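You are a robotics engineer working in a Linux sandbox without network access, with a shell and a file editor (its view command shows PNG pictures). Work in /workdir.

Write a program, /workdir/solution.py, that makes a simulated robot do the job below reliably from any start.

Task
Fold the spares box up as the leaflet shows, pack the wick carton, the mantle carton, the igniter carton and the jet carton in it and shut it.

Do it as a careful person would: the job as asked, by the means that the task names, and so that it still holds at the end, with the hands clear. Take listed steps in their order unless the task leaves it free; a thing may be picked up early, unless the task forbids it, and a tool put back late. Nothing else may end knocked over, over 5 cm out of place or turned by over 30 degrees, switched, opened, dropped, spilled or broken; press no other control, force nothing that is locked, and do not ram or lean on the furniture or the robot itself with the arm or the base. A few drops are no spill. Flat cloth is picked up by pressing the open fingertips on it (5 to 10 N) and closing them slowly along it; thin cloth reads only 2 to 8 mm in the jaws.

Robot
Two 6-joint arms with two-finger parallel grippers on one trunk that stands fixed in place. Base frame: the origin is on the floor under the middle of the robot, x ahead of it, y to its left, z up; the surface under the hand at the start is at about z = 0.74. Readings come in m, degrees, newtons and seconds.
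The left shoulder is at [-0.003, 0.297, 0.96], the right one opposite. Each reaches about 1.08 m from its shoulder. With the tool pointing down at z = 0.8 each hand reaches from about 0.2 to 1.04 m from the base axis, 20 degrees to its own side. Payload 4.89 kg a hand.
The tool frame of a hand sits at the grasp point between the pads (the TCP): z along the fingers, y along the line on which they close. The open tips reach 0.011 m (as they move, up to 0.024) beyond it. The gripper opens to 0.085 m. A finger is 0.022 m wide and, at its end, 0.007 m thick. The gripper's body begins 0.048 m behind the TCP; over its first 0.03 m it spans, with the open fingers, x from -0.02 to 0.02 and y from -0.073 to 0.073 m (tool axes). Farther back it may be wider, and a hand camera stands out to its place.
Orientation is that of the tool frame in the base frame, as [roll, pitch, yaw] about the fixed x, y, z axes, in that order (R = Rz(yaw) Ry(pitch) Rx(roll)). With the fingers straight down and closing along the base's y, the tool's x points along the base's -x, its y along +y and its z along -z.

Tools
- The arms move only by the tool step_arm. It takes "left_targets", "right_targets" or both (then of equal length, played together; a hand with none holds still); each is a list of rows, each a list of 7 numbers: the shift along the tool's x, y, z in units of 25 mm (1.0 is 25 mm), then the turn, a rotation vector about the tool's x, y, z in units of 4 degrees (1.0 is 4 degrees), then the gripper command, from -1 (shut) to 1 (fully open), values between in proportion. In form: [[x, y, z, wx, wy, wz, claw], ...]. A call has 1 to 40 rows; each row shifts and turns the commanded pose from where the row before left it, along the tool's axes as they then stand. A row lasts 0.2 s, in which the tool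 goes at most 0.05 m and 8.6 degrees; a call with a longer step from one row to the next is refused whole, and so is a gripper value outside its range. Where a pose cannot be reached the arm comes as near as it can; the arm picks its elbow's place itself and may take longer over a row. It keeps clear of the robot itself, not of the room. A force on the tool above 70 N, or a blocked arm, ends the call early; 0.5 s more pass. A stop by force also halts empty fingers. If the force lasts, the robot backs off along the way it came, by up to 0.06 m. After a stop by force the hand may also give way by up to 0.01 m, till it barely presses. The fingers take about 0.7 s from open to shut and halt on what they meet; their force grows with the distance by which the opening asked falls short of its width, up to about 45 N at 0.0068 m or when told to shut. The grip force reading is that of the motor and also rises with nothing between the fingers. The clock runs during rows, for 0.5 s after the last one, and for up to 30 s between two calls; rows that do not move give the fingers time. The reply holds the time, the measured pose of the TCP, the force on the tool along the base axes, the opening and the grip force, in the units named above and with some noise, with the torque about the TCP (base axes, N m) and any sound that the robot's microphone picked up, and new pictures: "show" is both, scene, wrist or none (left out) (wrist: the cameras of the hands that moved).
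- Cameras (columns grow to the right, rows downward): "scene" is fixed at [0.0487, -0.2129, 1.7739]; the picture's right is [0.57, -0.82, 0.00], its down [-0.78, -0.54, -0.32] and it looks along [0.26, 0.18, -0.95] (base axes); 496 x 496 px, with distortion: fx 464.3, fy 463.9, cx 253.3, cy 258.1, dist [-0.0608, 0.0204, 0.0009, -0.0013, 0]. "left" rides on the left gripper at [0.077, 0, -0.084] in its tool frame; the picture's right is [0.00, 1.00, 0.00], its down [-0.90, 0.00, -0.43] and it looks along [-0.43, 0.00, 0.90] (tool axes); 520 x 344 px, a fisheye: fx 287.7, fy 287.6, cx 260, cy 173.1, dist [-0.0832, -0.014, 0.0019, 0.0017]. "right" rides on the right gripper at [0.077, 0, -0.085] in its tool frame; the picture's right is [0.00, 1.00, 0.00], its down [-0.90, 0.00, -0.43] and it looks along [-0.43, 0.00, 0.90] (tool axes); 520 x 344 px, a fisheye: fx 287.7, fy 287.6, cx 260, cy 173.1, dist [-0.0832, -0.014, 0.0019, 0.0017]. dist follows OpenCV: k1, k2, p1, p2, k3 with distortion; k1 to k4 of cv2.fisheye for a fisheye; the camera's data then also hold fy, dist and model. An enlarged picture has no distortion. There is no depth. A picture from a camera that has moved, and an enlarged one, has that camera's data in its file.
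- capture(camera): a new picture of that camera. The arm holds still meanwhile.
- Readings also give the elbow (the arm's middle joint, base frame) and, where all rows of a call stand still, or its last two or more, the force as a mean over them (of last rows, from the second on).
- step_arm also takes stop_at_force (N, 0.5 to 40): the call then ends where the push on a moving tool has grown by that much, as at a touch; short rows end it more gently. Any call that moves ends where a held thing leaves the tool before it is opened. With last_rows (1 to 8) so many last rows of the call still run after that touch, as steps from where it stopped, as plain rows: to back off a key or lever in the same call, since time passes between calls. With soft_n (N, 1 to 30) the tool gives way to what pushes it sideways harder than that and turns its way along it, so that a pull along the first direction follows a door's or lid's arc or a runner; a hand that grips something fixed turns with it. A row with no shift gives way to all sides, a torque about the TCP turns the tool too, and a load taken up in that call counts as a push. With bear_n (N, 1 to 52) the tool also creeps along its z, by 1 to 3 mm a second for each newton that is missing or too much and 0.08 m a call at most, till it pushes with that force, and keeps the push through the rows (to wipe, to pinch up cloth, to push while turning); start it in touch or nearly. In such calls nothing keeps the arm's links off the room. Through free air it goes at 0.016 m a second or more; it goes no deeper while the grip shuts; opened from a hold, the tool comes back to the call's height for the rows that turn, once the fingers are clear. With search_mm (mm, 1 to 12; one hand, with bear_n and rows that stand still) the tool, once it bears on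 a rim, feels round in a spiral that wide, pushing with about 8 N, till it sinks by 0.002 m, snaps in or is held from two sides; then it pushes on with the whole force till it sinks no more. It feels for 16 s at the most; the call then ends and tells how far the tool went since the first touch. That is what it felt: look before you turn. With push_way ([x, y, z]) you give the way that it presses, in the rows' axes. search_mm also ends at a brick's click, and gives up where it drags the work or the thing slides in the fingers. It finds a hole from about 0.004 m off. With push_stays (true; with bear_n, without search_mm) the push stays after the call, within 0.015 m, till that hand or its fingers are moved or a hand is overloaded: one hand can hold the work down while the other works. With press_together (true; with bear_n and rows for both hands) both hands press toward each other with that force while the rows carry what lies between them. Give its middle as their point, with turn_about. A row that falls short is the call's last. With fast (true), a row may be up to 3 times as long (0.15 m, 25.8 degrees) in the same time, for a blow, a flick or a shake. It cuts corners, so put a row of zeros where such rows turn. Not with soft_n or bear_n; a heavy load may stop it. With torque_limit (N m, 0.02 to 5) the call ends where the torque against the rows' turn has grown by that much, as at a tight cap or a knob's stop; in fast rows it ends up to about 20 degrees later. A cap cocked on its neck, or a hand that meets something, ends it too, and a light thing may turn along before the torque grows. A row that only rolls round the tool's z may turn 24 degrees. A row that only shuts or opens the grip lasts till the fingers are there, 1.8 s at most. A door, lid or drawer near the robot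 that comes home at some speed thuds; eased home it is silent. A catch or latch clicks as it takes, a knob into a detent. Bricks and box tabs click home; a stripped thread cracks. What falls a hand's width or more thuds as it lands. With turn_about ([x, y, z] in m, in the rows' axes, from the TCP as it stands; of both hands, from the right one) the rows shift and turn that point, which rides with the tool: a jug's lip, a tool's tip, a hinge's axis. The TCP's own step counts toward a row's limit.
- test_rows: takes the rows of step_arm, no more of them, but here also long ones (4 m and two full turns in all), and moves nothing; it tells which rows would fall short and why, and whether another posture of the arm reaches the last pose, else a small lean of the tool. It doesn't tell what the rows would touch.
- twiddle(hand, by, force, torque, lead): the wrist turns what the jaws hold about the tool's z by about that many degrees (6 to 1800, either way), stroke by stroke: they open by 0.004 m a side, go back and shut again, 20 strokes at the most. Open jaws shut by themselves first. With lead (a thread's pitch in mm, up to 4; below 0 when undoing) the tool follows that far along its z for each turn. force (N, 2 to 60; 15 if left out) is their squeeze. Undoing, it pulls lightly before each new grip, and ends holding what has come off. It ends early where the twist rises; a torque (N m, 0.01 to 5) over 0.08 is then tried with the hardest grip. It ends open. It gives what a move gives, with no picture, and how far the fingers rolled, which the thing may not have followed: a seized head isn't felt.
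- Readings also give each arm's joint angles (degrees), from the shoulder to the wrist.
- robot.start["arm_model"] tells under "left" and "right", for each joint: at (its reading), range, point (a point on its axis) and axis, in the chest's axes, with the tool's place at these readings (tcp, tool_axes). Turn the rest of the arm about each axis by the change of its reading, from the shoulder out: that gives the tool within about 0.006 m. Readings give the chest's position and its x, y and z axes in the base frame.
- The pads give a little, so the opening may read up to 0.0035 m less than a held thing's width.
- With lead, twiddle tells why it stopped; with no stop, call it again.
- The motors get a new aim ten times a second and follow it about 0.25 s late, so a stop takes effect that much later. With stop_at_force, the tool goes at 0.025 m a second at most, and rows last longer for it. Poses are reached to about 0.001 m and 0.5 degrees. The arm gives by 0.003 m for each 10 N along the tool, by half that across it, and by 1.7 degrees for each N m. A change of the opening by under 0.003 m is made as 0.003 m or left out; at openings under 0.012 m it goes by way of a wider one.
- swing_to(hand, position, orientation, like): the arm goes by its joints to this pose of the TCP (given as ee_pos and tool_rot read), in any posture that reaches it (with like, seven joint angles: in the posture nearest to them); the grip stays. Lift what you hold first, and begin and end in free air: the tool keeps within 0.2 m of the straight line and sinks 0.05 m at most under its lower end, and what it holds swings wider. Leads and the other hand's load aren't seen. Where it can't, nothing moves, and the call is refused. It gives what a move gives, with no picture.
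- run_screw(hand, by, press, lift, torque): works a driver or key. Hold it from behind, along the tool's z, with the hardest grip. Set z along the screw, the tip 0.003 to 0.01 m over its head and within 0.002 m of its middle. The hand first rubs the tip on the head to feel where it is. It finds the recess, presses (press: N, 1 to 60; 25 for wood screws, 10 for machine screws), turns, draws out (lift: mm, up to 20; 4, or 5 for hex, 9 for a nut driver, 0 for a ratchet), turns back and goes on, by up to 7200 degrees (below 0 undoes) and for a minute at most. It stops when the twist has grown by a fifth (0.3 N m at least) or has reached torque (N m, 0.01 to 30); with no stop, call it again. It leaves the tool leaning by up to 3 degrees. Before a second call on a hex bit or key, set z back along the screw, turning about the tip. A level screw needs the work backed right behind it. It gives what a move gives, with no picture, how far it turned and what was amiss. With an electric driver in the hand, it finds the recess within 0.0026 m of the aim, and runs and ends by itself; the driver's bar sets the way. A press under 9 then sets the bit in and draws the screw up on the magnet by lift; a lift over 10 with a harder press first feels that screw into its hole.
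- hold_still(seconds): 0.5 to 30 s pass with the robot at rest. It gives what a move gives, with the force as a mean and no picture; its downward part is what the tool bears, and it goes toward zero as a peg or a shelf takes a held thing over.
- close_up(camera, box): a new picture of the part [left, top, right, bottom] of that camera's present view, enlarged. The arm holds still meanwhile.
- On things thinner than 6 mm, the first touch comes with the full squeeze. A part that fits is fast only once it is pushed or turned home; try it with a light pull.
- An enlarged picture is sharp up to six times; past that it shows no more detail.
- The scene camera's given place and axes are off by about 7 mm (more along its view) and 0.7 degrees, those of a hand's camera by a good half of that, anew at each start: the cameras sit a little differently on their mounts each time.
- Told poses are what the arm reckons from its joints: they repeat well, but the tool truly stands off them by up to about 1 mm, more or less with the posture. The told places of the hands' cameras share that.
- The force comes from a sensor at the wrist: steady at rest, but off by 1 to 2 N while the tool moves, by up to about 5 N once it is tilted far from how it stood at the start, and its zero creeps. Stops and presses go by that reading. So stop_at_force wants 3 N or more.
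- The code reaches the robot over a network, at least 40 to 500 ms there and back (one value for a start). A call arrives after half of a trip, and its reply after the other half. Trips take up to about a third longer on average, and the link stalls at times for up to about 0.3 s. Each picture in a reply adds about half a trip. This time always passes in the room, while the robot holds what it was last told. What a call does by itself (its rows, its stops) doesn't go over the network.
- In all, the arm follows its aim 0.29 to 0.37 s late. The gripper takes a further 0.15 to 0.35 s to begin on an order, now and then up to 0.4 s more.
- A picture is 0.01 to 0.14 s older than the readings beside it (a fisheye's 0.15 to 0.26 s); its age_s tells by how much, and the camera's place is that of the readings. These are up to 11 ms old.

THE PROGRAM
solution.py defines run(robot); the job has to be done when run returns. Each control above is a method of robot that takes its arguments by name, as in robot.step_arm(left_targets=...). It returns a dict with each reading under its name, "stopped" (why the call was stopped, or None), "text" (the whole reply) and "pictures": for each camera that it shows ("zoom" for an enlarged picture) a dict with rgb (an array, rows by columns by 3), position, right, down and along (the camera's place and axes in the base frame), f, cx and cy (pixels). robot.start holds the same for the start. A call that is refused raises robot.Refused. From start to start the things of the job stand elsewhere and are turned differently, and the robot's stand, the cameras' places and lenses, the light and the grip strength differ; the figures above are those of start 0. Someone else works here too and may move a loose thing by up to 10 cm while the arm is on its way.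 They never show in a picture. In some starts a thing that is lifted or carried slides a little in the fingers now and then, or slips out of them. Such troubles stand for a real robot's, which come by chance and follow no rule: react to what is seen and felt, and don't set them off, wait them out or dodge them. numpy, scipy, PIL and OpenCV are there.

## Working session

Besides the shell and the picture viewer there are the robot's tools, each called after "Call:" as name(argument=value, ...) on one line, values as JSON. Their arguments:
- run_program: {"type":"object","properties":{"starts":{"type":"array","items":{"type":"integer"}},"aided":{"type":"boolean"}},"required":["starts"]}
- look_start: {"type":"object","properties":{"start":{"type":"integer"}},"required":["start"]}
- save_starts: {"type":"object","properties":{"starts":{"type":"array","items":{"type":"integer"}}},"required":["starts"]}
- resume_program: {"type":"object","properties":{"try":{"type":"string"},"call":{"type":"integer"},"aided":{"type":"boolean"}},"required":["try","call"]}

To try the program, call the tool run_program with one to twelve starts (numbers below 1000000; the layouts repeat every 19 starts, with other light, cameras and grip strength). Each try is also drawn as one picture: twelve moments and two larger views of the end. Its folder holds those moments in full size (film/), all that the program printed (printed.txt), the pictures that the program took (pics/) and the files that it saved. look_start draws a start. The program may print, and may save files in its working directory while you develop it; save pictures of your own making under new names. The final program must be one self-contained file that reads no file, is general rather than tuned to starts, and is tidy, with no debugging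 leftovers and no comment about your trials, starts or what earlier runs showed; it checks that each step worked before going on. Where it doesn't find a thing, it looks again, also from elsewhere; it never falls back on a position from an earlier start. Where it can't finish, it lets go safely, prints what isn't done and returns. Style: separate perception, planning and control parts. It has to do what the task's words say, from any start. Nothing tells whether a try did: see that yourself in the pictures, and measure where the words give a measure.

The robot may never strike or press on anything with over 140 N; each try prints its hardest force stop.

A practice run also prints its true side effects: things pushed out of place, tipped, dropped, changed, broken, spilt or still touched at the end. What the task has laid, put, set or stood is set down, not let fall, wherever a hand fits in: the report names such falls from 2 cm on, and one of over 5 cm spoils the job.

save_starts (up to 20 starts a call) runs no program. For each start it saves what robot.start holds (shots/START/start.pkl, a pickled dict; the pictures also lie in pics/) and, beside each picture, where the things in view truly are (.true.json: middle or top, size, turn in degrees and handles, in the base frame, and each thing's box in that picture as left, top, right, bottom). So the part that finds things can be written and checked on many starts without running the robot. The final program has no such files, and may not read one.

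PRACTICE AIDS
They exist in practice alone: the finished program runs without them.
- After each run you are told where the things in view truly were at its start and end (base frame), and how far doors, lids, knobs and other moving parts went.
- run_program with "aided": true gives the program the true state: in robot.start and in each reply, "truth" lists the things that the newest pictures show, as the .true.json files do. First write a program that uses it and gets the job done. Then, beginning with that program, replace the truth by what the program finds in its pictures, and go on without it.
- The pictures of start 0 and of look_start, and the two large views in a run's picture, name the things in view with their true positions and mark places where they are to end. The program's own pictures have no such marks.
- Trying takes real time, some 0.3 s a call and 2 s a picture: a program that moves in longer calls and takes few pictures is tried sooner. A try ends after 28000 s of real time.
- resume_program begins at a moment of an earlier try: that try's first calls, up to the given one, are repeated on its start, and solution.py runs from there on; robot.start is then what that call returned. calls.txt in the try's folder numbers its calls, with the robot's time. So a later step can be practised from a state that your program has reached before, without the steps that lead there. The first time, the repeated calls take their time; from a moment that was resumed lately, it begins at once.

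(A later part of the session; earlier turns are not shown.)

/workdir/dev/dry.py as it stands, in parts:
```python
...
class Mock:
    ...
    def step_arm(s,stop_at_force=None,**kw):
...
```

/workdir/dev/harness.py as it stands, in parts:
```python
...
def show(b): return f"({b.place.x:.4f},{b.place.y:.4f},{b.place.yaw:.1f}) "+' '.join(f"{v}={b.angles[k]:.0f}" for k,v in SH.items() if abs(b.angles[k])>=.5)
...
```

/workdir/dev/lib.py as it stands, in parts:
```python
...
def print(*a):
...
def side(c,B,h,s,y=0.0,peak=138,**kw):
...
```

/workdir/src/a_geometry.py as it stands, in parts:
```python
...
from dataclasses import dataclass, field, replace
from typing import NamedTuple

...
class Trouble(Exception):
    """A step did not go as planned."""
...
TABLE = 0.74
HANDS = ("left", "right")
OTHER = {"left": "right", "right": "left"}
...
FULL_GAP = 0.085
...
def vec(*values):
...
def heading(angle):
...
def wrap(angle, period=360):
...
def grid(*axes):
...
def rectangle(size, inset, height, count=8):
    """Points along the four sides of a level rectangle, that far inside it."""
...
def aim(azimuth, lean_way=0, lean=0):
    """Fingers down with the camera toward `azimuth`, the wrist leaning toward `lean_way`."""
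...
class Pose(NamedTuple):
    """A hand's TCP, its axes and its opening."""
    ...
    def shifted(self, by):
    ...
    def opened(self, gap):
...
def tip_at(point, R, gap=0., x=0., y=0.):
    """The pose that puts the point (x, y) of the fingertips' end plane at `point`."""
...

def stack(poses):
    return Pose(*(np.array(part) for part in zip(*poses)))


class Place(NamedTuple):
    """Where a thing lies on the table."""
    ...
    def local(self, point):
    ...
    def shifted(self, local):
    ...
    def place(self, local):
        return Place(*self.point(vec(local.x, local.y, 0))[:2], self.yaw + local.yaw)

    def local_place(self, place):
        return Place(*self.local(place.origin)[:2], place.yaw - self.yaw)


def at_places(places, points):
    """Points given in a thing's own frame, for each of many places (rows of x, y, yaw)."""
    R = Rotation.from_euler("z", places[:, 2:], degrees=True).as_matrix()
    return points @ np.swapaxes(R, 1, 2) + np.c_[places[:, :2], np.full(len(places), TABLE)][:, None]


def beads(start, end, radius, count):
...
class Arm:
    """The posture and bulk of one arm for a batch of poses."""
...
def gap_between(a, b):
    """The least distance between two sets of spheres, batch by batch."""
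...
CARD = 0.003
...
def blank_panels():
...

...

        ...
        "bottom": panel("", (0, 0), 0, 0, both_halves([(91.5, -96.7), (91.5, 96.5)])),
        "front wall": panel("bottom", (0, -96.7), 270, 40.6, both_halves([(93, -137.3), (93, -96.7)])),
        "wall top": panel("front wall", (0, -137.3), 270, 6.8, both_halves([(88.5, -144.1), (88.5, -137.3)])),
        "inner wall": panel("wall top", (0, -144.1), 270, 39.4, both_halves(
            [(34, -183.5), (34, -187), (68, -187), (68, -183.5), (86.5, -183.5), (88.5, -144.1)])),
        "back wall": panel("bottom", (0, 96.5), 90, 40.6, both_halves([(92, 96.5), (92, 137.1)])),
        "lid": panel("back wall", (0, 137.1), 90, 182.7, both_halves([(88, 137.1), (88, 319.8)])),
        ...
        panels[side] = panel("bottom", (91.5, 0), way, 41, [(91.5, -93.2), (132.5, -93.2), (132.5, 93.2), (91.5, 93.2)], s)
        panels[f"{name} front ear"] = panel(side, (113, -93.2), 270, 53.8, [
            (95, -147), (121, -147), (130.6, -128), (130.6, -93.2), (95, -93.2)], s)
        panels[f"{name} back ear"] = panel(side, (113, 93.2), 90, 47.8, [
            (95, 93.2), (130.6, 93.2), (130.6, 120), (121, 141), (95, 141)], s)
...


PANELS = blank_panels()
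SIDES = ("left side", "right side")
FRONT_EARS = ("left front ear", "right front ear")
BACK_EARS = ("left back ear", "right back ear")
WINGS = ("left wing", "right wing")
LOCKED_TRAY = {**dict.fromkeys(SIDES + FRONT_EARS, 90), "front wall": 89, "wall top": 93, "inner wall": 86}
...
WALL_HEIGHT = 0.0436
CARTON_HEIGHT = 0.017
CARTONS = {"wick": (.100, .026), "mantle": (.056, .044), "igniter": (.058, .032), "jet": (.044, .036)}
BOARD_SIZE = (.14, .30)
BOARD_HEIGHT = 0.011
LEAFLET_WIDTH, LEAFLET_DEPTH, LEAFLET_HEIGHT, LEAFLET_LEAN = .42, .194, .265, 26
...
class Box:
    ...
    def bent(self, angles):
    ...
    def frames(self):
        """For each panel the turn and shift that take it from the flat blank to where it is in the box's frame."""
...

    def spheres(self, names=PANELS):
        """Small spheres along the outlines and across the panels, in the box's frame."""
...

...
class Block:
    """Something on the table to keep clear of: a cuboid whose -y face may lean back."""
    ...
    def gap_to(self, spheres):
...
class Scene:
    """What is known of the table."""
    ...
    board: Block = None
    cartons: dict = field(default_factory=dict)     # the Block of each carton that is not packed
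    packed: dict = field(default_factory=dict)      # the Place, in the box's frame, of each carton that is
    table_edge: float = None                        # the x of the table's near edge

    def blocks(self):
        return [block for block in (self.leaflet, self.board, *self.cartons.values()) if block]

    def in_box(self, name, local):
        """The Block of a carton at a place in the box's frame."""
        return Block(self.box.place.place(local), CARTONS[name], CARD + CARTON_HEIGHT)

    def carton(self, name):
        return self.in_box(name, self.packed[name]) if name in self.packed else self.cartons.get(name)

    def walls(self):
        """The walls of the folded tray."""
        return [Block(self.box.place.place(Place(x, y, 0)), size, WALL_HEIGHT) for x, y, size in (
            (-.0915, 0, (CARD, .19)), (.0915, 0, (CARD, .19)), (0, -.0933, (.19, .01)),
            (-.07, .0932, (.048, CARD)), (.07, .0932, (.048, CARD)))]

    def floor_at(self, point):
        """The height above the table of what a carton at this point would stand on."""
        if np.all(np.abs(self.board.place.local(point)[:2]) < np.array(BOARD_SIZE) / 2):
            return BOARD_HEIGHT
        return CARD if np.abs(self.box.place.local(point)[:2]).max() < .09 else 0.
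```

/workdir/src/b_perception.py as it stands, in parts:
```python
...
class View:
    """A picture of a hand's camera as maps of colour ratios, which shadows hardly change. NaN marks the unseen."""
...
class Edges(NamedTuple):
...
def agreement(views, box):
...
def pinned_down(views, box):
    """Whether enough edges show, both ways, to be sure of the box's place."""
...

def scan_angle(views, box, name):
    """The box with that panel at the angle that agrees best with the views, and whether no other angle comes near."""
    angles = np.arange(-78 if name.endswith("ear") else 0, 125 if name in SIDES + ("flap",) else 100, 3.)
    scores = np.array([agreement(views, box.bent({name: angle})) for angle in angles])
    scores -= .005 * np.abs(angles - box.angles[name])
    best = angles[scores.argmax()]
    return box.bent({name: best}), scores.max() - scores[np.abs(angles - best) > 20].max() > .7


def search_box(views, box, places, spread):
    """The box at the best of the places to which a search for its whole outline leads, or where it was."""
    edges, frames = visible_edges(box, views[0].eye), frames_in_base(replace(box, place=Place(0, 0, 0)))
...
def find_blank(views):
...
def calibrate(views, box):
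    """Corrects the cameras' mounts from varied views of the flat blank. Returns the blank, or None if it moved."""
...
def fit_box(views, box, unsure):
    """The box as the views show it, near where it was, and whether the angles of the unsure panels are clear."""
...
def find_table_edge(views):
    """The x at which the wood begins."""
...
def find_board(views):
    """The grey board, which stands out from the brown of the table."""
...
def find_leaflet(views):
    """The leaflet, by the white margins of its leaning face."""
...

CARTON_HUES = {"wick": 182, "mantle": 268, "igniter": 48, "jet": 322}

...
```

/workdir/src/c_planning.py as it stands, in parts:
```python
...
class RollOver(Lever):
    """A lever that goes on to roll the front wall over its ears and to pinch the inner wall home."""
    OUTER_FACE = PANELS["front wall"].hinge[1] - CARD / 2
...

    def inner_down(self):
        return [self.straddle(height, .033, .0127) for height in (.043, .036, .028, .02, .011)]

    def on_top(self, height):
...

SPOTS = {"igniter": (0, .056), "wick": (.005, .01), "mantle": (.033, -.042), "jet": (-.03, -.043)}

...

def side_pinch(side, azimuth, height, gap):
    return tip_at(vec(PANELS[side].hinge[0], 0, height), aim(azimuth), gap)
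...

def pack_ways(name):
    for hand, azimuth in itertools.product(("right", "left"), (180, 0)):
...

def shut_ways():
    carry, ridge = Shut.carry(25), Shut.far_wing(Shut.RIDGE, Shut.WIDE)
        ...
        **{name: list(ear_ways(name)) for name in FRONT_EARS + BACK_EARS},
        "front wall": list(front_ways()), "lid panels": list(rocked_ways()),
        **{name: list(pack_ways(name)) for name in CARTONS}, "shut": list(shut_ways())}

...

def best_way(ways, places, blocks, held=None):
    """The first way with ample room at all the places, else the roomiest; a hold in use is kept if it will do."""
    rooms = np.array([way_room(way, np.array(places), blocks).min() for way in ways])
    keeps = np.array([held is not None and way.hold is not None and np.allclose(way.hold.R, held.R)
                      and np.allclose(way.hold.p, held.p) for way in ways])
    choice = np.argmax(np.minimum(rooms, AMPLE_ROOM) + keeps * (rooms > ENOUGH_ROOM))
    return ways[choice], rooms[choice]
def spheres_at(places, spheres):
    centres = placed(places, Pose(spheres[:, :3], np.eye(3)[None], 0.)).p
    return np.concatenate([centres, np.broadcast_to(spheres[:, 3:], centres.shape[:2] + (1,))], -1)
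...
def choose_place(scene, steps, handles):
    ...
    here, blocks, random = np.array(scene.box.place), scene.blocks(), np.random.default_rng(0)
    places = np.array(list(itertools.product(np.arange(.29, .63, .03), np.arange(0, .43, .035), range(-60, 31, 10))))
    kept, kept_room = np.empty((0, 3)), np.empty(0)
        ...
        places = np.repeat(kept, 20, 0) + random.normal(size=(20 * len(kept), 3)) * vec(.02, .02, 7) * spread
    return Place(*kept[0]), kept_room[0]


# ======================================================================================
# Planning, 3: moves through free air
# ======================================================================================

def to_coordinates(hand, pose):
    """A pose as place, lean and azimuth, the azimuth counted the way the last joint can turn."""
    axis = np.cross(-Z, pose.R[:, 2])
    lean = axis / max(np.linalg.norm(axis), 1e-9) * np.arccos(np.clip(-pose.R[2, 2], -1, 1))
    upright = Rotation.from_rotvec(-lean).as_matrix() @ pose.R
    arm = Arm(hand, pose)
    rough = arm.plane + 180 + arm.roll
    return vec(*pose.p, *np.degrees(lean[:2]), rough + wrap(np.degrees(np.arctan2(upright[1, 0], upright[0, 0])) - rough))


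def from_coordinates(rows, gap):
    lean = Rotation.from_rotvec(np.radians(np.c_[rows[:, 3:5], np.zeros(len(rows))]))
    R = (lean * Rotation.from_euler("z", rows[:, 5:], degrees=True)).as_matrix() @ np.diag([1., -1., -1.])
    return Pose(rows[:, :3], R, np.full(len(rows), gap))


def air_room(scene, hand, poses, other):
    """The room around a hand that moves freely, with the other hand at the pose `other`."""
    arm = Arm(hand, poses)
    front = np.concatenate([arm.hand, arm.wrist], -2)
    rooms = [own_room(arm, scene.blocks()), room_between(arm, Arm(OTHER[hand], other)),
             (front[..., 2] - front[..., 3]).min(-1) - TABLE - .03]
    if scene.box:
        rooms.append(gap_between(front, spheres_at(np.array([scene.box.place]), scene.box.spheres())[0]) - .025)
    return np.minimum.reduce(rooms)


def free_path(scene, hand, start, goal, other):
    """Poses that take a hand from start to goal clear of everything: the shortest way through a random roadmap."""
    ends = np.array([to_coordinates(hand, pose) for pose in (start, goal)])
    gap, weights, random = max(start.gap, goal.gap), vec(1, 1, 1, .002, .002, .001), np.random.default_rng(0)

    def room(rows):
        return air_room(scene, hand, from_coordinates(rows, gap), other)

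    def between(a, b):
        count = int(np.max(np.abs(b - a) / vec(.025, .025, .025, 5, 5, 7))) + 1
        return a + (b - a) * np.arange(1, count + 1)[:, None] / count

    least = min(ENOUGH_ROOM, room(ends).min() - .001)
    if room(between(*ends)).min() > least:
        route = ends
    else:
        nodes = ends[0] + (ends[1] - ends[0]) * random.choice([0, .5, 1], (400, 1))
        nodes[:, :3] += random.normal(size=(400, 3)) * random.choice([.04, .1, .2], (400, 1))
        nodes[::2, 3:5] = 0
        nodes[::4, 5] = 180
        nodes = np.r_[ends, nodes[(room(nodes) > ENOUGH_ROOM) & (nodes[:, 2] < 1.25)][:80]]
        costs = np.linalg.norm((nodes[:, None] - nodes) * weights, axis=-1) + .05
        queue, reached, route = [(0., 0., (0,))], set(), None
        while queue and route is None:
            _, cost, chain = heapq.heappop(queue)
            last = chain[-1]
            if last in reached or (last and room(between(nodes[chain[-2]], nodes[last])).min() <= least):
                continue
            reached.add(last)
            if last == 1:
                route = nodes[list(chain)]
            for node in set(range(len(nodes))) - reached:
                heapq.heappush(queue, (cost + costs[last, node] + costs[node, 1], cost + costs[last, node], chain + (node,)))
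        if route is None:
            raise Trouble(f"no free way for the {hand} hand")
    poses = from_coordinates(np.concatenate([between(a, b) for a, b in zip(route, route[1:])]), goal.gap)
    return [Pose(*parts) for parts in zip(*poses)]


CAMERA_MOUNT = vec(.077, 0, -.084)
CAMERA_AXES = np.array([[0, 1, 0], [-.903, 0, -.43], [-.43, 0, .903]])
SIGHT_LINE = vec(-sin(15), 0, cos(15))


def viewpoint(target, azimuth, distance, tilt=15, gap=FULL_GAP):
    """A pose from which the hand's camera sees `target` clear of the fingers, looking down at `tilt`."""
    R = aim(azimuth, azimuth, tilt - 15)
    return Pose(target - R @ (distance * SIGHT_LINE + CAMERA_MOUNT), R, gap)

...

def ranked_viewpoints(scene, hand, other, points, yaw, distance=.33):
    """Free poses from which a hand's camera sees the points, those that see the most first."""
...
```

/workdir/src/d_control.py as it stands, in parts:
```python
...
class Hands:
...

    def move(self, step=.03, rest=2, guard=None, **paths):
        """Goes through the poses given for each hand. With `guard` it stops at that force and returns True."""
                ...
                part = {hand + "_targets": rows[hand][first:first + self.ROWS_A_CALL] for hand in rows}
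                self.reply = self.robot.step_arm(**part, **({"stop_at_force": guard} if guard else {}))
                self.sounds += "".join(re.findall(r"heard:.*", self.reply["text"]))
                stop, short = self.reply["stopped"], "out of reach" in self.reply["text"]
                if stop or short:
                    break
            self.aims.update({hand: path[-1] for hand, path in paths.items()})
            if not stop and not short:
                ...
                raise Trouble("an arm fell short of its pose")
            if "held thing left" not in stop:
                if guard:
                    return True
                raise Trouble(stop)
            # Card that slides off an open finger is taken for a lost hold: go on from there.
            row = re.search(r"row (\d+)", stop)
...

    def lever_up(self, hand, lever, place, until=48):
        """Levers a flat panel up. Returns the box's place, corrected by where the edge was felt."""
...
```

```bash
cd /workdir; python - <<'E'
import re
def sub(path, old, new):
    s=open(path).read(); assert s.count(old)==1,(path,old,s.count(old)); open(path,'w').write(s.replace(old,new))
def cut(path, a, b, new):
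    s=open(path).read(); assert s.count(a)==1,(a,s.count(a)); i=s.index(a); j=s.index(b,i) if b else len(s); open(path,'w').write(s[:i]+new+s[j:])
A,B,C,D='src/a_geometry.py','src/b_perception.py','src/c_planning.py','src/d_control.py'
cut(A,'    cartons: dict = field(default_factory=dict)     # the Block',None,'''    cartons: dict = field(default_factory=dict)
    table_edge: float = None    # the x of the table's near edge

    def in_tray(self, point):
        return np.abs(self.box.place.local(point)[:2]).max() < .09

    def blocks(self):
        """What stands around the box."""
        cartons = [carton for carton in self.cartons.values() if not self.in_tray(carton.place.origin)]
        return [block for block in (self.leaflet, self.board, *cartons) if block]

    def walls(self):
        """The walls of the folded tray."""
        return [Block(self.box.place.place(Place(x, y, 0)), size, WALL_HEIGHT) for x, y, size in (
            (-.0915, 0, (CARD, .19)), (.0915, 0, (CARD, .19)), (0, -.0933, (.19, .01)),
            (-.07, .0932, (.048, CARD)), (.07, .0932, (.048, CARD)))]

    def floor_at(self, point):
        """The height above the table of what a carton at this point would stand on."""
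        if np.all(np.abs(self.board.place.local(point)[:2]) < np.array(BOARD_SIZE) / 2):
            return BOARD_HEIGHT
        return CARD if self.in_tray(point) else 0.

    def stowed(self, carton):
        """Whether a carton lies in the tray, clear of where the lid's wings and flap go."""
        corners = carton.place.point(grid((-.5, .5), (-.5, .5), [0]) * vec(*carton.size, 0))
        x, y, _ = self.box.place.local(corners).T
        return np.abs(x).max() < .077 and y.min() > -.073 and y.max() < .092
''')
sub(A,'''    def local_place(self, place):
        return Place(*self.local(place.origin)[:2], place.yaw - self.yaw)

''','')
s=open(A).read().replace("self.yaw + local.yaw)\n\n\n\n","self.yaw + local.yaw)\n\n\n"); open(A,'w').write(s)
sub(A,'''    def spheres(self, names=PANELS):''','''    def lid_gap(self):
        """How far the lid's front edge stands above the tray's walls."""
        R, t = self.frames()["lid"]
        return (R @ PANELS["flap"].hinge + t)[2] - WALL_HEIGHT

    def spheres(self, names=PANELS):''')
cut(B,'def scan_angle(','def search_box','''def scan_angle(views, box, name):
    """The box with that panel at the angle that agrees best with the views, and whether no other angle comes near."""
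    names = ["back wall", "lid"] if name == "lid" else [name]
    angles = grid(*[np.arange(-78 if name.endswith("ear") else 0, 125 if name in SIDES + ("flap",) else 97, 3. * len(names))] * len(names))
    scores = np.array([agreement(views, box.bent(dict(zip(names, row)))) for row in angles])
    scores -= .005 * np.abs(angles - [box.angles[name] for name in names]).sum(1)
    best = angles[scores.argmax()]
    return box.bent(dict(zip(names, best))), scores.max() - scores[np.abs(angles - best).max(1) > 20].max() > .7


''')
# ---- planning
sub(C,'''    def inner_down(self):
        return [self.straddle(height, .033, .0127) for height in (.043, .036, .028, .02, .011)]
''','''    def again(self):
        """From beside the wall to pressing its inner part down, for a wall that is creased but has sprung back."""
        return [tip_at(vec(0, y, z), self.R, self.gap, self.face)
                for y, z in ((-.195, .08), (-.195, .008), (-.125, .018), (-.0985, .033), (-.0985, .052))] + self.top_over()[4:]

    def inner_down(self):
        return ([self.straddle(height, .044, .0072) for height in (.043, .036)]
                + [self.straddle(height, .033, .0127) for height in (.034, .028, .02, .011)])
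''')
cut(C,'SPOTS = {"igniter"','def side_pinch','')
cut(C,'def pack_ways','def shut_ways','')
sub(C,'''        "front wall": list(front_ways()), "lid panels": list(rocked_ways()),
        **{name: list(pack_ways(name)) for name in CARTONS}, "shut": list(shut_ways())}''','''        "front wall": list(front_ways()), "back wall": list(rocked_ways()), "lid": list(shut_ways())}''')
sub(C,'''    R = Rotation.from_euler("z", places[:, 2:], degrees=True).as_matrix()
    origins = np.c_[places[:, :2], np.full(len(places), TABLE)]
    p = poses.p @ np.swapaxes(R, 1, 2) + origins[:, None]
    return Pose(p, R[:, None] @ poses.R, np.broadcast_to(poses.gap, p.shape[:2]))''','''    R, p = Rotation.from_euler("z", places[:, 2:], degrees=True).as_matrix(), at_places(places, poses.p)
    return Pose(p, R[:, None] @ poses.R, np.broadcast_to(poses.gap, p.shape[:2]))''')
sub(C,'centres = placed(places, Pose(spheres[:, :3], np.eye(3)[None], 0.)).p','centres = at_places(places, spheres[:, :3])')
sub(C,'''    places = np.array(list(itertools.product(np.arange(.29, .63, .03), np.arange(0, .43, .035), range(-60, 31, 10))))''',
'''    places = grid(np.arange(.29, .63, .03), np.arange(0, .43, .035), np.arange(-60, 31, 10))''')
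sub(C,'''    return Place(*kept[0]), kept_room[0]

''','''    return Place(*kept[0]), kept_room[0]


SPOTS = {"wick": (.005, .014), "mantle": (.04, -.042), "igniter": (0, .063), "jet": (-.04, -.042)}
RELEASE_MARGIN = .007


class Transfer(NamedTuple):
    """How a carton gets into the tray. The poses have the fingers open."""
    hand: str
    pick: Pose
    put: Pose
    span: float         # the carton's size between the fingers
    spot: Block


def carton_grasp(carton, azimuth, margin):
    """Open fingers round a carton, their tips just above what it stands on."""
    span, floor = carton.size[azimuth % 180 == 0], carton.height - CARTON_HEIGHT
    return carton.place.pose(tip_at((floor + .0025) * Z, aim(azimuth), span).opened(span + margin))


def plan_transfer(scene, name):
    """The first way with enough room to take a carton to its spot in the tray, or to a free spot near that."""
    carton, others = scene.cartons[name], [block for other, block in scene.cartons.items() if other != name]
    shifts = sorted(grid(np.arange(-10, 11), np.arange(-10, 11)) * .01, key=np.linalg.norm)
    spots = [Block(scene.box.place.place(Place(*SPOTS[name] + shift, 0)), carton.size, CARD + CARTON_HEIGHT) for shift in shifts]
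    rim = rectangle(carton.size, 0, .01)
    spots = [spot for spot in spots if scene.stowed(spot)
             and all(other.gap_to(np.c_[spot.place.point(rim), np.full(len(rim), .006)]) > 0 for other in others)]
    if not spots:
        raise Trouble("no spot is free in the tray")

    def first_with_room(hand, poses):
        arm, parked = Arm(hand, stack(poses)), Arm(OTHER[hand], PARKED[OTHER[hand]])
        fingers = [block.gap_to(arm.hand) + .012 for block in others + scene.walls()]
        rooms = np.minimum(np.min([own_room(arm, [scene.leaflet]), room_between(arm, parked), *fingers], 0), ENOUGH_ROOM)
        return rooms.argmax(), rooms.max()

    options = []
    for hand, quarter in itertools.product(("right", "left"), (0, 90)):
        span = carton.size[quarter == 0]
        if span + .02 < FULL_GAP:
            azimuths = sorted((quarter, quarter + 180), key=lambda azimuth: abs(wrap(azimuth + carton.place.yaw - 180)))
            picks = [carton_grasp(carton, azimuth, margin) for margin in (.02, .012, .007) for azimuth in azimuths]
            puts = [carton_grasp(spot, quarter + half, RELEASE_MARGIN) for spot in spots for half in (180, 0)]
            (i, pick_room), (j, put_room) = first_with_room(hand, picks), first_with_room(hand, puts)
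            options.append((min(pick_room, put_room), Transfer(hand, picks[i], puts[j], span, spots[j // 2])))
    return max(options, key=lambda option: option[0])[1]

''')
cut(C,'def air_room','CAMERA_MOUNT = ','''def between(a, b):
    """Rows of coordinates in small steps from a to b."""
    count = int(np.max(np.abs(b - a) / vec(.025, .025, .025, 5, 5, 7))) + 1
    return a + (b - a) * np.arange(1, count + 1)[:, None] / count


def path_through(route, gap):
    poses = from_coordinates(np.concatenate([between(a, b) for a, b in zip(route, route[1:])]), gap)
    return [Pose(*parts) for parts in zip(*poses)]


def air_room(scene, hand, poses, other):
    """The room around a hand that moves freely, with the other hand at the pose `other`."""
    arm = Arm(hand, poses)
    front = np.concatenate([arm.hand, arm.wrist], -2)
    rooms = [own_room(arm, scene.blocks()), room_between(arm, Arm(OTHER[hand], other)),
             (front[..., 2] - front[..., 3]).min(-1) - TABLE - (.03 if scene.leaflet else LEAFLET_HEIGHT)]
    if scene.box:
        rooms.append(gap_between(front, spheres_at(np.array([scene.box.place]), scene.box.spheres())[0]) - .025)
    return np.minimum.reduce(rooms)


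def shortest_route(nodes, passable):
    """The shortest chain of nodes from the first to the second over passable legs, or None."""
    costs = np.linalg.norm((nodes[:, None] - nodes) * vec(1, 1, 1, .002, .002, .001), axis=-1) + .05
    queue, reached = [(0., 0., (0,))], set()
    while queue:
        _, cost, chain = heapq.heappop(queue)
        last = chain[-1]
        if last in reached or (last and not passable(nodes[chain[-2]], nodes[last])):
            continue
        if last == 1:
            return nodes[list(chain)]
        reached.add(last)
        for node in set(range(len(nodes))) - reached:
            heapq.heappush(queue, (cost + costs[last, node] + costs[node, 1], cost + costs[last, node], chain + (node,)))
    return None


def free_path(scene, hand, start, goal, other):
    """Poses that take a hand from start to goal clear of everything: straight, or else through a random roadmap."""
    ends, random = np.array([to_coordinates(hand, pose) for pose in (start, goal)]), np.random.default_rng(0)

    def room(rows):
        return air_room(scene, hand, from_coordinates(rows, max(start.gap, goal.gap)), other)

    def passable(a, b):
        """Near an end that is tight itself, less room will do."""
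        rows = between(a, b)
        needed = (end_rooms - .002 + widening * np.linalg.norm(rows[:, None, :3] - ends[:, :3], axis=-1)).min(1)
        return np.all(room(rows) > np.minimum(needed, ENOUGH_ROOM))

    end_rooms, widening = room(ends), .08
    if passable(*ends):
        return path_through(ends, goal.gap)
    nodes = ends[0] + (ends[1] - ends[0]) * random.choice([0, .5, 1], (400, 1))
    nodes[:, :3] += random.normal(size=(400, 3)) * random.choice([.04, .1, .2], (400, 1))
    nodes[::2, 3:5] = 0
    nodes[::4, 5] = 180
    nodes = np.r_[ends, ends + vec(0, 0, .06, 0, 0, 0), nodes[(room(nodes) > ENOUGH_ROOM) & (nodes[:, 2] < 1.25)][:80]]
    for widening in (.08, 0):
        route = shortest_route(nodes, passable)
        if route is not None:
            return path_through(route, goal.gap)
    raise Trouble(f"no free way for the {hand} hand")


''')
cut(C,'def ranked_viewpoints',None,'''def viewpoints(scene, hand, other, points, yaw, distance, tilts):
    """Free poses, well apart, from which a hand's camera sees the points; those that see the most come first."""
    middle, blockers = (points.min(0) + points.max(0)) / 2, Arm(OTHER[hand], other).spheres
    poses = [viewpoint(middle + shift * distance * heading(yaw + 90), yaw + azimuth, distance + more, tilt)
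             for more in (0, .07) for tilt in tilts for azimuth in (180, 215, 145, 270, 90) for shift in (0, -.25, .25)]
    eyes, scores = [pose.p + pose.R @ CAMERA_MOUNT for pose in poses], -np.linspace(0, .15, len(poses))
    for i, (pose, eye) in enumerate(zip(poses, eyes)):
        x, y, z = CAMERA_AXES @ ((points - eye) @ pose.R).T
        scores[i] += np.mean((np.abs(x) < z) & (y > -.6 * z) & (y < .22 * z) & ~hidden_by(blockers, eye, points))
    free, chosen = air_room(scene, hand, stack(poses), other) > ENOUGH_ROOM, []
    for i in np.argsort(-scores):
        if free[i] and all(np.linalg.norm(eyes[i] - eyes[j]) > .35 * distance for j in chosen):
            chosen.append(i)
    return [poses[i] for i in chosen]
''')
# ---- control
sub(D,'''    def move(self, step=.03, rest=2, guard=None, **paths):''','''    def move(self, step=.03, rest=2, guard=None, carrying=False, **paths):''')
sub(D,'''            if "held thing left" not in stop:
                if guard:
                    return True
                raise Trouble(stop)
''','''            lost = "held thing left" in stop
            if guard and not lost:
                return True
            if carrying or not lost:
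                raise Trouble(stop)
''')
sub(D,'''    def lever_up(self''','''    def carry(self, hand, goal, height):
        """Carries a thing with the TCP at that height and sets it down. Returns whether it got down to the goal."""
        start, goal = self.aims[hand], goal.opened(self.aims[hand].gap)
        high = [pose.shifted((height - pose.p[2]) * Z) for pose in (start, goal)]
        across = path_through([to_coordinates(hand, pose) for pose in high], goal.gap)
        self.move(carrying=True, **{hand: high[:1] * 2 + across})
        self.move(step=.01, guard=6, carrying=True, **{hand: [goal]})
        return self.pose(hand).p[2] < goal.p[2] + .008

    def release(self, hand):
        """Opens a hand that grips something; a carton is first lowered till it stands."""
        here = self.pose(hand)
        if here.gap > self.aims[hand].gap + .0012:
            if here.gap > .022:
                self.move(guard=6, **{hand: [self.aims[hand].shifted((TABLE + .024 - here.p[2]) * Z)]})
            self.grip(hand, here.gap + .01)

    def lever_up(self''')
E
cat > src/e_job.py <<'E'
from d_control import *  # DEV
from b_perception import *  # DEV


# ======================================================================================
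# The job, 1: getting about, looking and making room
# ======================================================================================

OVERVIEWS = (("right", .45, -.15, 180), ("right", .45, .1, 200), ("left", .45, .22, 180), ("left", .55, .1, 140),
             ("left", .38, .3, 220), ("right", .55, -.15, 220), ("right", .4, -.05, 150))
CALIBRATION_VIEWS = ((180, .3, 5), (115, .34, 25), (265, .34, 25), (200, .3, 38), (90, .33, 5), (250, .33, 5),
                     (135, .3, 8), (160, .38, 28), (215, .4, 15))


class Worker:
    """Keeps the scene up to date and gets the hands and the box to where a step needs them."""

    def __init__(self, robot):
        self.hands = Hands(robot)
        self.scene = Scene()
        self.mounts = {hand: np.zeros(6) for hand in HANDS}     # how far each camera is off its told place and axes
        self.spots = {}     # for a hand that holds the card down: its pose in the box's frame
        self.unsure = []    # the panels that were worked on since the last look

    @property
    def box(self):
        return self.scene.box

    def expect(self, angles={}, **changes):
        self.scene.box = replace(self.box.bent(angles), **changes)

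    def go(self, hand, poses, **options):
        """Moves a hand through poses given in the box's frame."""
        return self.hands.move(**{hand: [self.box.place.pose(pose) for pose in poses]}, **options)

    def go_both(self, left, right, **options):
        place = self.box.place
        self.hands.move(left=[place.pose(pose) for pose in left], right=[place.pose(pose) for pose in right], **options)

    def travel(self, hand, goal):
        """Moves a hand through free air; the other hand makes way if it has to and may."""
        hands, other = self.hands, OTHER[hand]
        if other not in hands.holds and goal is not PARKED[hand]:
            self.park(other)
        hands.move(step=.045, **{hand: free_path(self.scene, hand, hands.aims[hand], goal, hands.pose(other))})
        hands.settle(hand)

    def reach(self, hand, pose):
        """Travels to a pose given in the box's frame."""
        self.travel(hand, self.box.place.pose(pose))

    def park(self, hand):
        if np.linalg.norm(self.hands.aims[hand].p - PARKED[hand].p) > .01:
            self.rise(hand)
            self.travel(hand, PARKED[hand])

    def rise(self, hand):
        """Takes a hand straight up out of the work, if it is in it."""
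        here, other = self.hands.pose(hand), OTHER[hand]
        height = TABLE + .1 - here.p[2]
        self.spots.pop(hand, None)
        self.hands.holds.pop(hand, None)
        if height > .01:
            room = room_between(Arm(hand, here.shifted(height * Z)), Arm(other, self.hands.pose(other)))
            if room < ENOUGH_ROOM and self.hands.pose(other).p[2] > TABLE + .09:
                self.park(other)
            self.hands.lift_off(hand, height)

    def holding(self, hand, pose):
        return hand in self.spots and same_pose(pose, self.spots[hand])

    def hold(self, hand, pose, force):
        """Has a hand press the card down at a pose in the box's frame."""
        self.rise(hand)
        self.reach(hand, pose.shifted(.08 * Z))
        self.hands.press(hand, self.box.place.pose(pose), force)
        self.spots[hand] = pose

    def check_hold(self, hand):
        off = self.box.place.local(self.hands.pose(hand).p) - self.spots[hand].p
        if np.linalg.norm(off[:2]) > .012:
            self.rise(hand)
            raise Trouble("the box is not where the hand came down")

    def view(self, hand, pose):
        self.travel(hand, pose)
        return View(hand, self.hands.picture(hand), {each: self.hands.pose(each) for each in HANDS}, self.mounts[hand])

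    def views(self, hand, points, yaw, distance, tilts=(8, 25)):
        """Takes pictures of the points, from up to three places, for as long as more are asked for."""
        other = OTHER[hand]
        self.rise(hand)
        if other not in self.hands.holds:
            self.park(other)
        for pose in viewpoints(self.scene, hand, self.hands.pose(other), points, yaw, distance, tilts)[:3]:
            yield self.view(hand, pose)

    def spot_carton(self, view, name, reach=.13):
        """Notes where a carton is if the view shows it near where it was, and returns whether it does."""
        around = self.scene.cartons.get(name, self.scene.board).place
        carton = find_carton(view, name, around, reach, self.scene.floor_at)
        if carton:
            self.scene.cartons[name] = carton
        return bool(carton)

    def look(self, hand):
        """Finds the box's place and the angles of the unsure panels, from more than one side if need be."""
        points = np.r_[self.box.spheres()[::3], self.box.spheres(self.unsure or ["bottom"])][:, :3]
        tilts, views = (38, 25) if "lid" in self.unsure else (8, 25), []
        for view in self.views(hand, self.box.place.point(points), self.box.place.yaw, .33, tilts):
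            views.append(view)
            box, clear = fit_box(views, self.box, self.unsure)
            if clear and pinned_down(views, box):
                break
        if not views or not pinned_down(views, box):
            raise Trouble("the box is not to be seen")
        self.scene.box, self.unsure = box, []
        for name in CARTONS:
            self.spot_carton(views[0], name)

    def locate(self, name):
        """Finds a carton from close above. If it is not where it was, the board and the box are searched too."""
        scene = self.scene
        board, box = scene.board.place.origin, self.box.place.origin
        searches = [(scene.cartons.get(name, scene.board).place.origin, .24), ((board + box) / 2, .36), (board, .33), (box, .33)]
        for (point, distance), hand in itertools.product(searches, ("right", "left")):
            for view in itertools.islice(self.views(hand, point[None], 0, distance), 1):
                scene.board = find_board([view]) or scene.board
                if self.spot_carton(view, name, .13 if distance < .3 else .35):
                    seen = scene.cartons[name].place.origin
                    if distance < .3 and np.linalg.norm(seen - point) < .025:
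                        return
                    if any(self.spot_carton(close, name) for close in self.views(hand, seen[None], 0, .24)):
                        return
        raise Trouble(f"the {name} carton is not to be seen")

    def survey(self):
        """Finds everything on the table, and corrects the cameras' mounts by the flat blank."""
        self.scene, views = Scene(), []
        for hand in HANDS:
            self.mounts[hand][:] = 0
            self.hands.lift_off(hand, max(1.09 - self.hands.pose(hand).p[2], .01))
        for hand, x, y, azimuth in OVERVIEWS:
            views.append(self.view(hand, viewpoint(vec(x, y, TABLE), azimuth, .48, 5)))
            scene = find_scene(views) if len(views) >= 3 else None
            if scene:
                break
        else:
            raise Trouble("the box, the leaflet or the board is not to be seen")
        self.scene, close = scene, []
        for hand, along in (("left", .08), ("right", .02)):
            poses = [viewpoint(self.box.place.point(along * Y), *option) for option in CALIBRATION_VIEWS]
            free = [pose for pose in poses if air_room(scene, hand, pose, PARKED[OTHER[hand]]) > ENOUGH_ROOM]
            close += [self.view(hand, pose) for pose in sorted(free[:4], key=lambda pose: to_coordinates(hand, pose)[5])]
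        box = calibrate(close, self.box)
        if not box:
            raise Trouble("the views of the blank do not agree")
        self.scene = replace(find_scene(views) or scene, box=box)
        for name in CARTONS:
            any(self.spot_carton(view, name, .25) for view in views)

    def raised_sides(self):
        return [side for side in SIDES if abs(self.box.angles[side] - 90) < 20]

    def room_here(self, step):
        return step_room(step, np.array([self.box.place]), self.scene.blocks())[0]

    def make_room(self, steps):
        """Slides the box, if the first of the steps needs it, to where all of them can be done."""
        for _ in range(3):
            if self.room_here(steps[0]) > ENOUGH_ROOM or not self.raised_sides():
                break
            place, room = choose_place(self.scene, steps, self.raised_sides())
            if room < ENOUGH_ROOM and len(steps) > 1:
                place, room = choose_place(self.scene, steps[:1], self.raised_sides())
            if room < self.room_here(steps[0]) + .002:
                break
            self.slide(place)

    def slide(self, place):
        """Slides the box over the table by a raised side."""
        way, _ = best_way(list(slide_ways(self.raised_sides())), [self.box.place, place], self.scene.blocks())
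        hand, (side, azimuth) = way.hand, way.path
        for holder in list(self.hands.holds):
            self.rise(holder)
        self.look(hand)
        self.reach(hand, side_pinch(side, azimuth, .08, .036))
        self.hands.approach(hand, self.box.place.pose(side_pinch(side, azimuth, .01, .036)))
        if not .0012 < self.hands.grip(hand, 0) < .008:
            raise Trouble("the side was not caught between the fingers")
        path = [Place(*at).pose(side_pinch(side, azimuth, .0105, 0)) for at in np.linspace(self.box.place, place, 15)]
        try:
            self.hands.move(step=.012, carrying=True, **{hand: path})
        finally:
            nearest = np.argmin([np.linalg.norm(pose.p - self.hands.pose(hand).p) for pose in path])
            self.expect(place=Place(*np.linspace(self.box.place, place, 15)[nearest]))
        self.hands.grip(hand, .03)
        self.look(hand)

    def choose_way(self, step, later=()):
        """Gets the box to lie right for a step, and returns the way to do it."""
        if not self.box.rocked:
            self.make_room([step, *later])
        way, room = best_way(WAYS[step], [self.box.place], self.scene.blocks(), self.spots.values())
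        if room < -.003:
            raise Trouble(f"no room to work on the {step}")
        return way

    def prepare(self, step, force, later=()):
        """Also has the other hand hold the card down with that force, and takes a last look."""
        way = self.choose_way(step, later)
        holder = OTHER[way.hand]
        if not self.holding(holder, way.hold):
            if not self.box.rocked:
                self.park(way.hand)
            self.hold(holder, way.hold, force)
            self.look(way.hand)
            self.check_hold(holder)
        return way

    def recover(self):
        """Lets go safely, but for the hold that keeps a rocked box from falling back."""
        for hand in sorted(HANDS, key=lambda hand: hand in self.hands.holds):
            if not (hand in self.spots and self.box.rocked):
                self.hands.release(hand)
                self.rise(hand)

    def look_again(self):
        if self.box:
            self.look("left" if "right" in self.spots else "right")


# ======================================================================================
# The job, 2: the steps. Each one checks its work, and skips what is done when it is tried again
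# ======================================================================================

LEAST_ANGLES = {**dict.fromkeys(SIDES, 85), **dict.fromkeys(FRONT_EARS + BACK_EARS, 70), **dict.fromkeys(WINGS, 35),
                "front wall": 82, "back wall": 18, "flap": 93}
TRAY_STEPS = [*SIDES, *BACK_EARS, *FRONT_EARS, "front wall"]
CARRY_HEIGHT = .0495
SQUEEZE = .004


class Job(Worker):

    def unfolded(self, names):
        return [name for name in names if self.box.angles[name] < LEAST_ANGLES[name]]

    def check_fold(self, hand, name):
        self.look(hand)
        if self.unfolded([name]):
            raise Trouble(f"the {name} stands at only {self.box.angles[name]:.0f} degrees")

    def crease(self, hand, name, lever, dwell):
        """Levers a flat panel up and bends it past the angle at which it is to stay, as card springs back."""
        self.reach(hand, lever.above())
        self.unsure = [name]
        if self.box.angles[name] < 20:
            self.expect(place=self.hands.lever_up(hand, lever, self.box.place))
        else:
            self.hands.approach(hand, self.box.place.pose(lever.beside(lever.length + .008, .002)))
        self.go(hand, [lever.bend(angle) for angle in np.linspace(80, PEAKS[name], 8)], step=.006)
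        self.hands.wait(dwell)
        self.go(hand, [lever.bend(angle) for angle in np.linspace(PEAKS[name], 58, 6)] + [lever.bend(58).shifted(.06 * Z)])
        self.expect({name: .56 * PEAKS[name]})

    def fold_sides(self):
        for name in sorted(self.unfolded(SIDES), key=self.room_here, reverse=True):
            way = self.prepare(name, 40, self.unfolded(TRAY_STEPS[2:]))
            self.crease(way.hand, name, way.path, 6)
            self.expect({name.replace("side", ear): -42 for ear in ("front ear", "back ear")})
            self.check_fold(way.hand, name)

    def fold_ears(self):
        for name in self.unfolded(BACK_EARS + FRONT_EARS):
            way = self.prepare(name, 40 if name in FRONT_EARS else 20, TRAY_STEPS[TRAY_STEPS.index(name) + 1:])
            hand, sweep = way.hand, way.path
            self.reach(hand, sweep.above())
            self.hands.approach(hand, self.box.place.pose(sweep.at(sweep.START)))
            self.unsure = [name]
            self.go(hand, [sweep.at(angle) for angle in np.linspace(sweep.START + 10, sweep.PEAK, 20)])
            self.hands.wait(4)
            self.go(hand, [sweep.at(angle) for angle in np.linspace(sweep.PEAK, 70, 6)] + [sweep.at(70, .08)])
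            self.expect({name: 84})
            self.check_fold(hand, name)

    def fold_front(self):
        """Rolls the front wall over its ears, pinches the inner wall to it and presses the tabs into their slots."""
        way = self.prepare("front wall", 40)
        hand, roll = way.hand, way.path
        self.hands.sounds = ""
        self.roll_over(hand, roll)
        self.pinch_inner_wall(hand, roll)
        self.expect(LOCKED_TRAY)
        self.unsure = ["front wall"]
        for force in (24, 32, 40):
            self.go(hand, [roll.on_top(.055)])
            self.go(hand, [roll.on_top(.025)], guard=force)
            if self.hands.sounds.count("click") >= 2:
                break
        seated = "click" in self.hands.sounds or self.hands.pose(hand).p[2] < self.box.place.pose(roll.on_top(.045)).p[2]
        self.check_fold(hand, "front wall")
        if not seated:
            raise Trouble("the tabs did not click home")
        self.expect(LOCKED_TRAY, locked=True)

    def roll_over(self, hand, roll):
        """Ends with the fingers on both sides of the front wall, from wherever the wall stands."""
        angle, self.unsure = self.box.angles["front wall"], ["front wall"]
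        if angle < 20:
            self.reach(hand, roll.above())
            self.expect(place=self.hands.lever_up(hand, roll, self.box.place, until=50))
            self.go(hand, roll.upright() + roll.top_over(), step=.004)
        elif angle < 75:
            self.reach(hand, roll.again()[0])
            self.hands.approach(hand, self.box.place.pose(roll.again()[1]))
            self.go(hand, roll.again()[2:], step=.004)
        else:
            self.reach(hand, roll.inner_down()[0].shifted(.04 * Z))
        self.expect({"front wall": 50, "wall top": 50, "inner wall": 45})
        self.go(hand, roll.inner_down()[:1])
        if self.go(hand, roll.inner_down()[1:], step=.004, guard=25):
            raise Trouble("a finger landed on the front wall")

    def pinch_inner_wall(self, hand, roll):
        """The hand rises as it shuts, so that the tabs do not scrape on the bottom."""
        self.go(hand, [roll.straddle(.009, .024, .0115)], step=.002, rest=5)
        for height, middle in ((.011, .0092), (.013, .0072), (.015, .0052), (.017, .0047)):
            self.go(hand, [roll.straddle(height, 0, middle)], step=.002, rest=1)
            if self.hands.pose(hand).gap < .012:
                break
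        self.go(hand, [roll.straddle(.011, 0, .005)], step=.002)
        if not .006 < self.hands.pose(hand).gap < .012:
            raise Trouble("the inner wall did not go home")
        self.hands.grip(hand, .03)
        self.hands.lift_off(hand, .06)
        self.hands.grip(hand, 0)

    def fold_back_wall(self):
        """With the lid held flat, the tray is swung up about the back wall's crease. It stays rocked up."""
        if not self.unfolded(["back wall"]):
            return
        if not self.box.rocked:
            self.recover()
            self.choose_way("back wall")
            self.hold("left", Rock.lid_press, 25)
            self.look("right")
            self.check_hold("left")
            self.expect(rocked=True)
        start, self.unsure = self.box.angles["back wall"], ["back wall"]
        self.reach("right", Rock.swing(start, -.012).shifted(.08 * Z))
        self.hands.approach("right", self.box.place.pose(Rock.swing(start, -.012)))
        self.go("right", [Rock.swing(start)], step=.004)
        self.go("right", [Rock.swing(angle) for angle in np.linspace(start + 2, Rock.PEAK, 30)], step=.008)
        self.hands.wait(6)
        self.go("right", [Rock.swing(angle) for angle in range(85, 25, -5)] + [Rock.swing(30, -.04)], step=.008)
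        self.expect({"back wall": 31})
        self.check_fold("right", "back wall")

    def fold_lid_panels(self):
        for name in self.unfolded([*WINGS, "flap"]):
            way = self.prepare("back wall", 38)
            self.crease("left", name, way.path[name], 6 if name == "flap" else 1)
            self.check_fold("left", name)

    def lower_tray(self):
        """One hand lets the lid rise while the other brings the tray down on the table."""
        if not self.box.rocked:
            return
        hands, angle = self.hands, self.box.angles["back wall"]
        if not self.holding("left", Rock.on_lid(0)):
            self.reach("left", Rock.on_lid(0, .08))
            self.go("left", [Rock.on_lid(0, -.001)], step=.015)
            hands.holds["left"], self.spots["left"] = hands.aims["left"], Rock.on_lid(0)
        self.spots.pop("right", None)
        hands.lift_off("right", TABLE + .175 - hands.pose("right").p[2])
        self.reach("right", Rock.on_bottom(angle + 50))
        self.go("right", [Rock.on_bottom(angle + 20), Rock.on_bottom(angle - 3)], step=.01)
        self.expect(rocked=False)
        self.unsure = ["back wall"]
        self.go_both([Rock.on_lid(a) for a in np.linspace(0, angle, 15)],
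                     [Rock.on_bottom(a) for a in np.linspace(angle - 3, 0, 15)])
        self.go("left", [Rock.on_lid(a) for a in np.linspace(angle, angle + 20, 6)])
        hands.lift_off("left", .08)
        self.rise("left")
        self.look("right")

    def pack(self, name):
        scene, hands = self.scene, self.hands
        self.make_room(["lid"])
        self.locate(name)
        if scene.stowed(scene.cartons[name]):
            return
        hand, pick, put, span, spot = plan_transfer(scene, name)
        self.travel(hand, pick.shifted(.07 * Z))
        hands.approach(hand, pick)
        if abs(hands.grip(hand, span - SQUEEZE) - span) > .0025:
            hands.grip(hand, pick.gap)
            raise Trouble(f"the {name} carton was not caught between the fingers")
        height = put.p[2] + CARRY_HEIGHT - CARD
        try:
            if not hands.carry(hand, put, height):
                hands.carry(hand, pick, height)
        finally:
            scene.cartons[name] = replace(spot, place=spot.place._replace(x=hands.pose(hand).p[0], y=hands.pose(hand).p[1]))
        hands.grip(hand, put.gap)
        self.look(hand)
        self.locate(name)
        if not scene.stowed(scene.cartons[name]):
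            raise Trouble(f"the {name} carton does not lie right in the tray")

    def shut(self):
        if self.box.lid_gap() > .07:
            self.carry_lid_over()
            self.tuck_wings()
        else:
            self.reach("left", Shut.behind(152, .168).shifted(.02 * Z))
        self.go("left", [Shut.behind(angle, .168) for angle in range(152, 190, 4)], guard=12)
        self.hands.wait(3)
        self.expect({"back wall": 90, "lid": 90})
        self.unsure = ["lid"]
        self.hands.lift_off("left", .08)
        self.look("right")
        if self.box.lid_gap() > .009:
            raise Trouble("the lid did not stay shut")

    def carry_lid_over(self):
        """The right hand holds the tray by its front wall while the left brings the lid over."""
        hands = self.hands
        self.choose_way("lid")
        self.look("right")
        self.reach("right", Shut.pinch(z=.1))
        hands.approach("right", self.box.place.pose(Shut.pinch()))
        if not .006 < hands.grip("right", 0) < .013:
            raise Trouble("the front wall was not caught between the fingers")
        hands.holds["right"] = hands.aims["right"]
        carry, self.unsure = Shut.carry(min(self.box.angles["back wall"], 70) - 7), ["lid"]
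        self.reach("left", carry[0].shifted(vec(0, .04, .1)))
        self.go("left", [carry[0].shifted(.04 * Y), carry[0].shifted(.02 * Y)])
        self.go("left", carry, step=.01)
        self.go("left", [Shut.behind(Shut.RIDGE, .1827), Shut.far_wing(Shut.RIDGE, Shut.WIDE)], step=.004)
        hands.holds = {"left": hands.aims["left"]}
        self.expect({"back wall": 90, "lid": Shut.RIDGE - 90})
        hands.grip("right", .02)
        self.go("right", Shut.let_go())

    def tuck_wings(self):
        """Both hands squeeze the wings in and bring the lid down till they are inside the tray."""
        self.reach("right", Shut.near_wing(Shut.RIDGE, .14).shifted(.04 * Z))
        self.go("right", [Shut.near_wing(Shut.RIDGE, Shut.WIDE)], step=.01)
        for angle, x, step in ((Shut.RIDGE, Shut.TIGHT, .002), (Shut.ENTERED, Shut.TIGHT, .004), (Shut.ENTERED, Shut.WIDE, .004)):
            self.go_both([Shut.far_wing(angle, x)], [Shut.near_wing(angle, x)], step=step)
        self.hands.holds = {}
        self.expect({"lid": Shut.ENTERED - 90, **dict.fromkeys(WINGS, 90)})
        self.go("right", [Shut.near_wing(Shut.ENTERED, .15).shifted(.05 * Z)])
        self.park("right")

    def steps(self):
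        """The steps in the leaflet's order, each with its name."""
        return [("find the things", self.survey), ("fold the sides up", self.fold_sides), ("fold the ears in", self.fold_ears),
                ("roll the front wall over", self.fold_front), ("fold the back wall", self.fold_back_wall),
                ("fold the wings and the flap", self.fold_lid_panels), ("lower the tray", self.lower_tray),
                *((f"pack the {name} carton", partial(self.pack, name)) for name in CARTONS), ("shut the lid", self.shut)]

    def attempt(self, name, step, tries=5):
        """Does a step; after a trouble it lets go, looks again and tries anew. Returns whether the step is done."""
        for again in range(tries):
            try:
                if again:
                    self.recover()
                    if step != self.survey:
                        self.look_again()
                step()
                return True
            except Trouble as trouble:
                print(f"Trouble with '{name}': {trouble}")
        return False

    def withdraw(self):
        """Leaves both hands clear of everything."""
        for action in (self.recover, self.lower_tray if self.box and self.box.locked else self.recover,
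                       partial(self.park, "right"), partial(self.park, "left")):
            try:
                action()
            except Trouble as trouble:
                print(f"Trouble while withdrawing: {trouble}")


def run(robot):
    job = Job(robot)
    steps = job.steps()
    while steps and job.attempt(*steps[0]):
        steps.pop(0)
    job.withdraw()
    print("Not done: " + ", ".join(name for name, _ in steps) if steps else "The box is folded, packed and shut.")
E
python - <<'E'
def sub(path, old, new):
    s=open(path).read(); assert s.count(old)==1,(path,old,s.count(old)); open(path,'w').write(s.replace(old,new))
A,B,C,D=['/workdir/src/'+n for n in('a_geometry.py','b_perception.py','c_planning.py','d_control.py')]
sub(A,'from typing import NamedTuple','from functools import partial\nfrom typing import NamedTuple')
sub(A,'def stack(poses):','def same_pose(a, b):\n    return np.allclose(a.p, b.p) and np.allclose(a.R, b.R)\n\n\ndef stack(poses):')
sub(C,'def best_way(ways, places, blocks, held=None):','def best_way(ways, places, blocks, holds=()):')
sub(C,'''    keeps = np.array([held is not None and way.hold is not None and np.allclose(way.hold.R, held.R)
                      and np.allclose(way.hold.p, held.p) for way in ways])
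''','''    keeps = np.array([way.hold is not None and any(same_pose(way.hold, hold) for hold in holds) for way in ways])
''')
sub(B,'CARTON_HUES = {','''def find_scene(views):
    """The flat blank and what stands round it, or None if one of them does not show."""
    scene = Scene(find_blank(views), find_leaflet(views), find_board(views), {}, find_table_edge(views))
    return scene if pinned_down(views, scene.box) and scene.leaflet and scene.board and scene.table_edge else None


CARTON_HUES = {''')
sub(D,'''                self.reply = self.robot.step_arm(**part, **({"stop_at_force": guard} if guard else {}))
''','''                try:
                    self.reply = self.robot.step_arm(**part, **({"stop_at_force": guard} if guard else {}))
                except self.robot.Refused as refusal:
                    self.after_stop(paths, moving=paths)
                    raise Trouble(f"a move was refused: {refusal}")
''')
E
```

```text
(no output)
```

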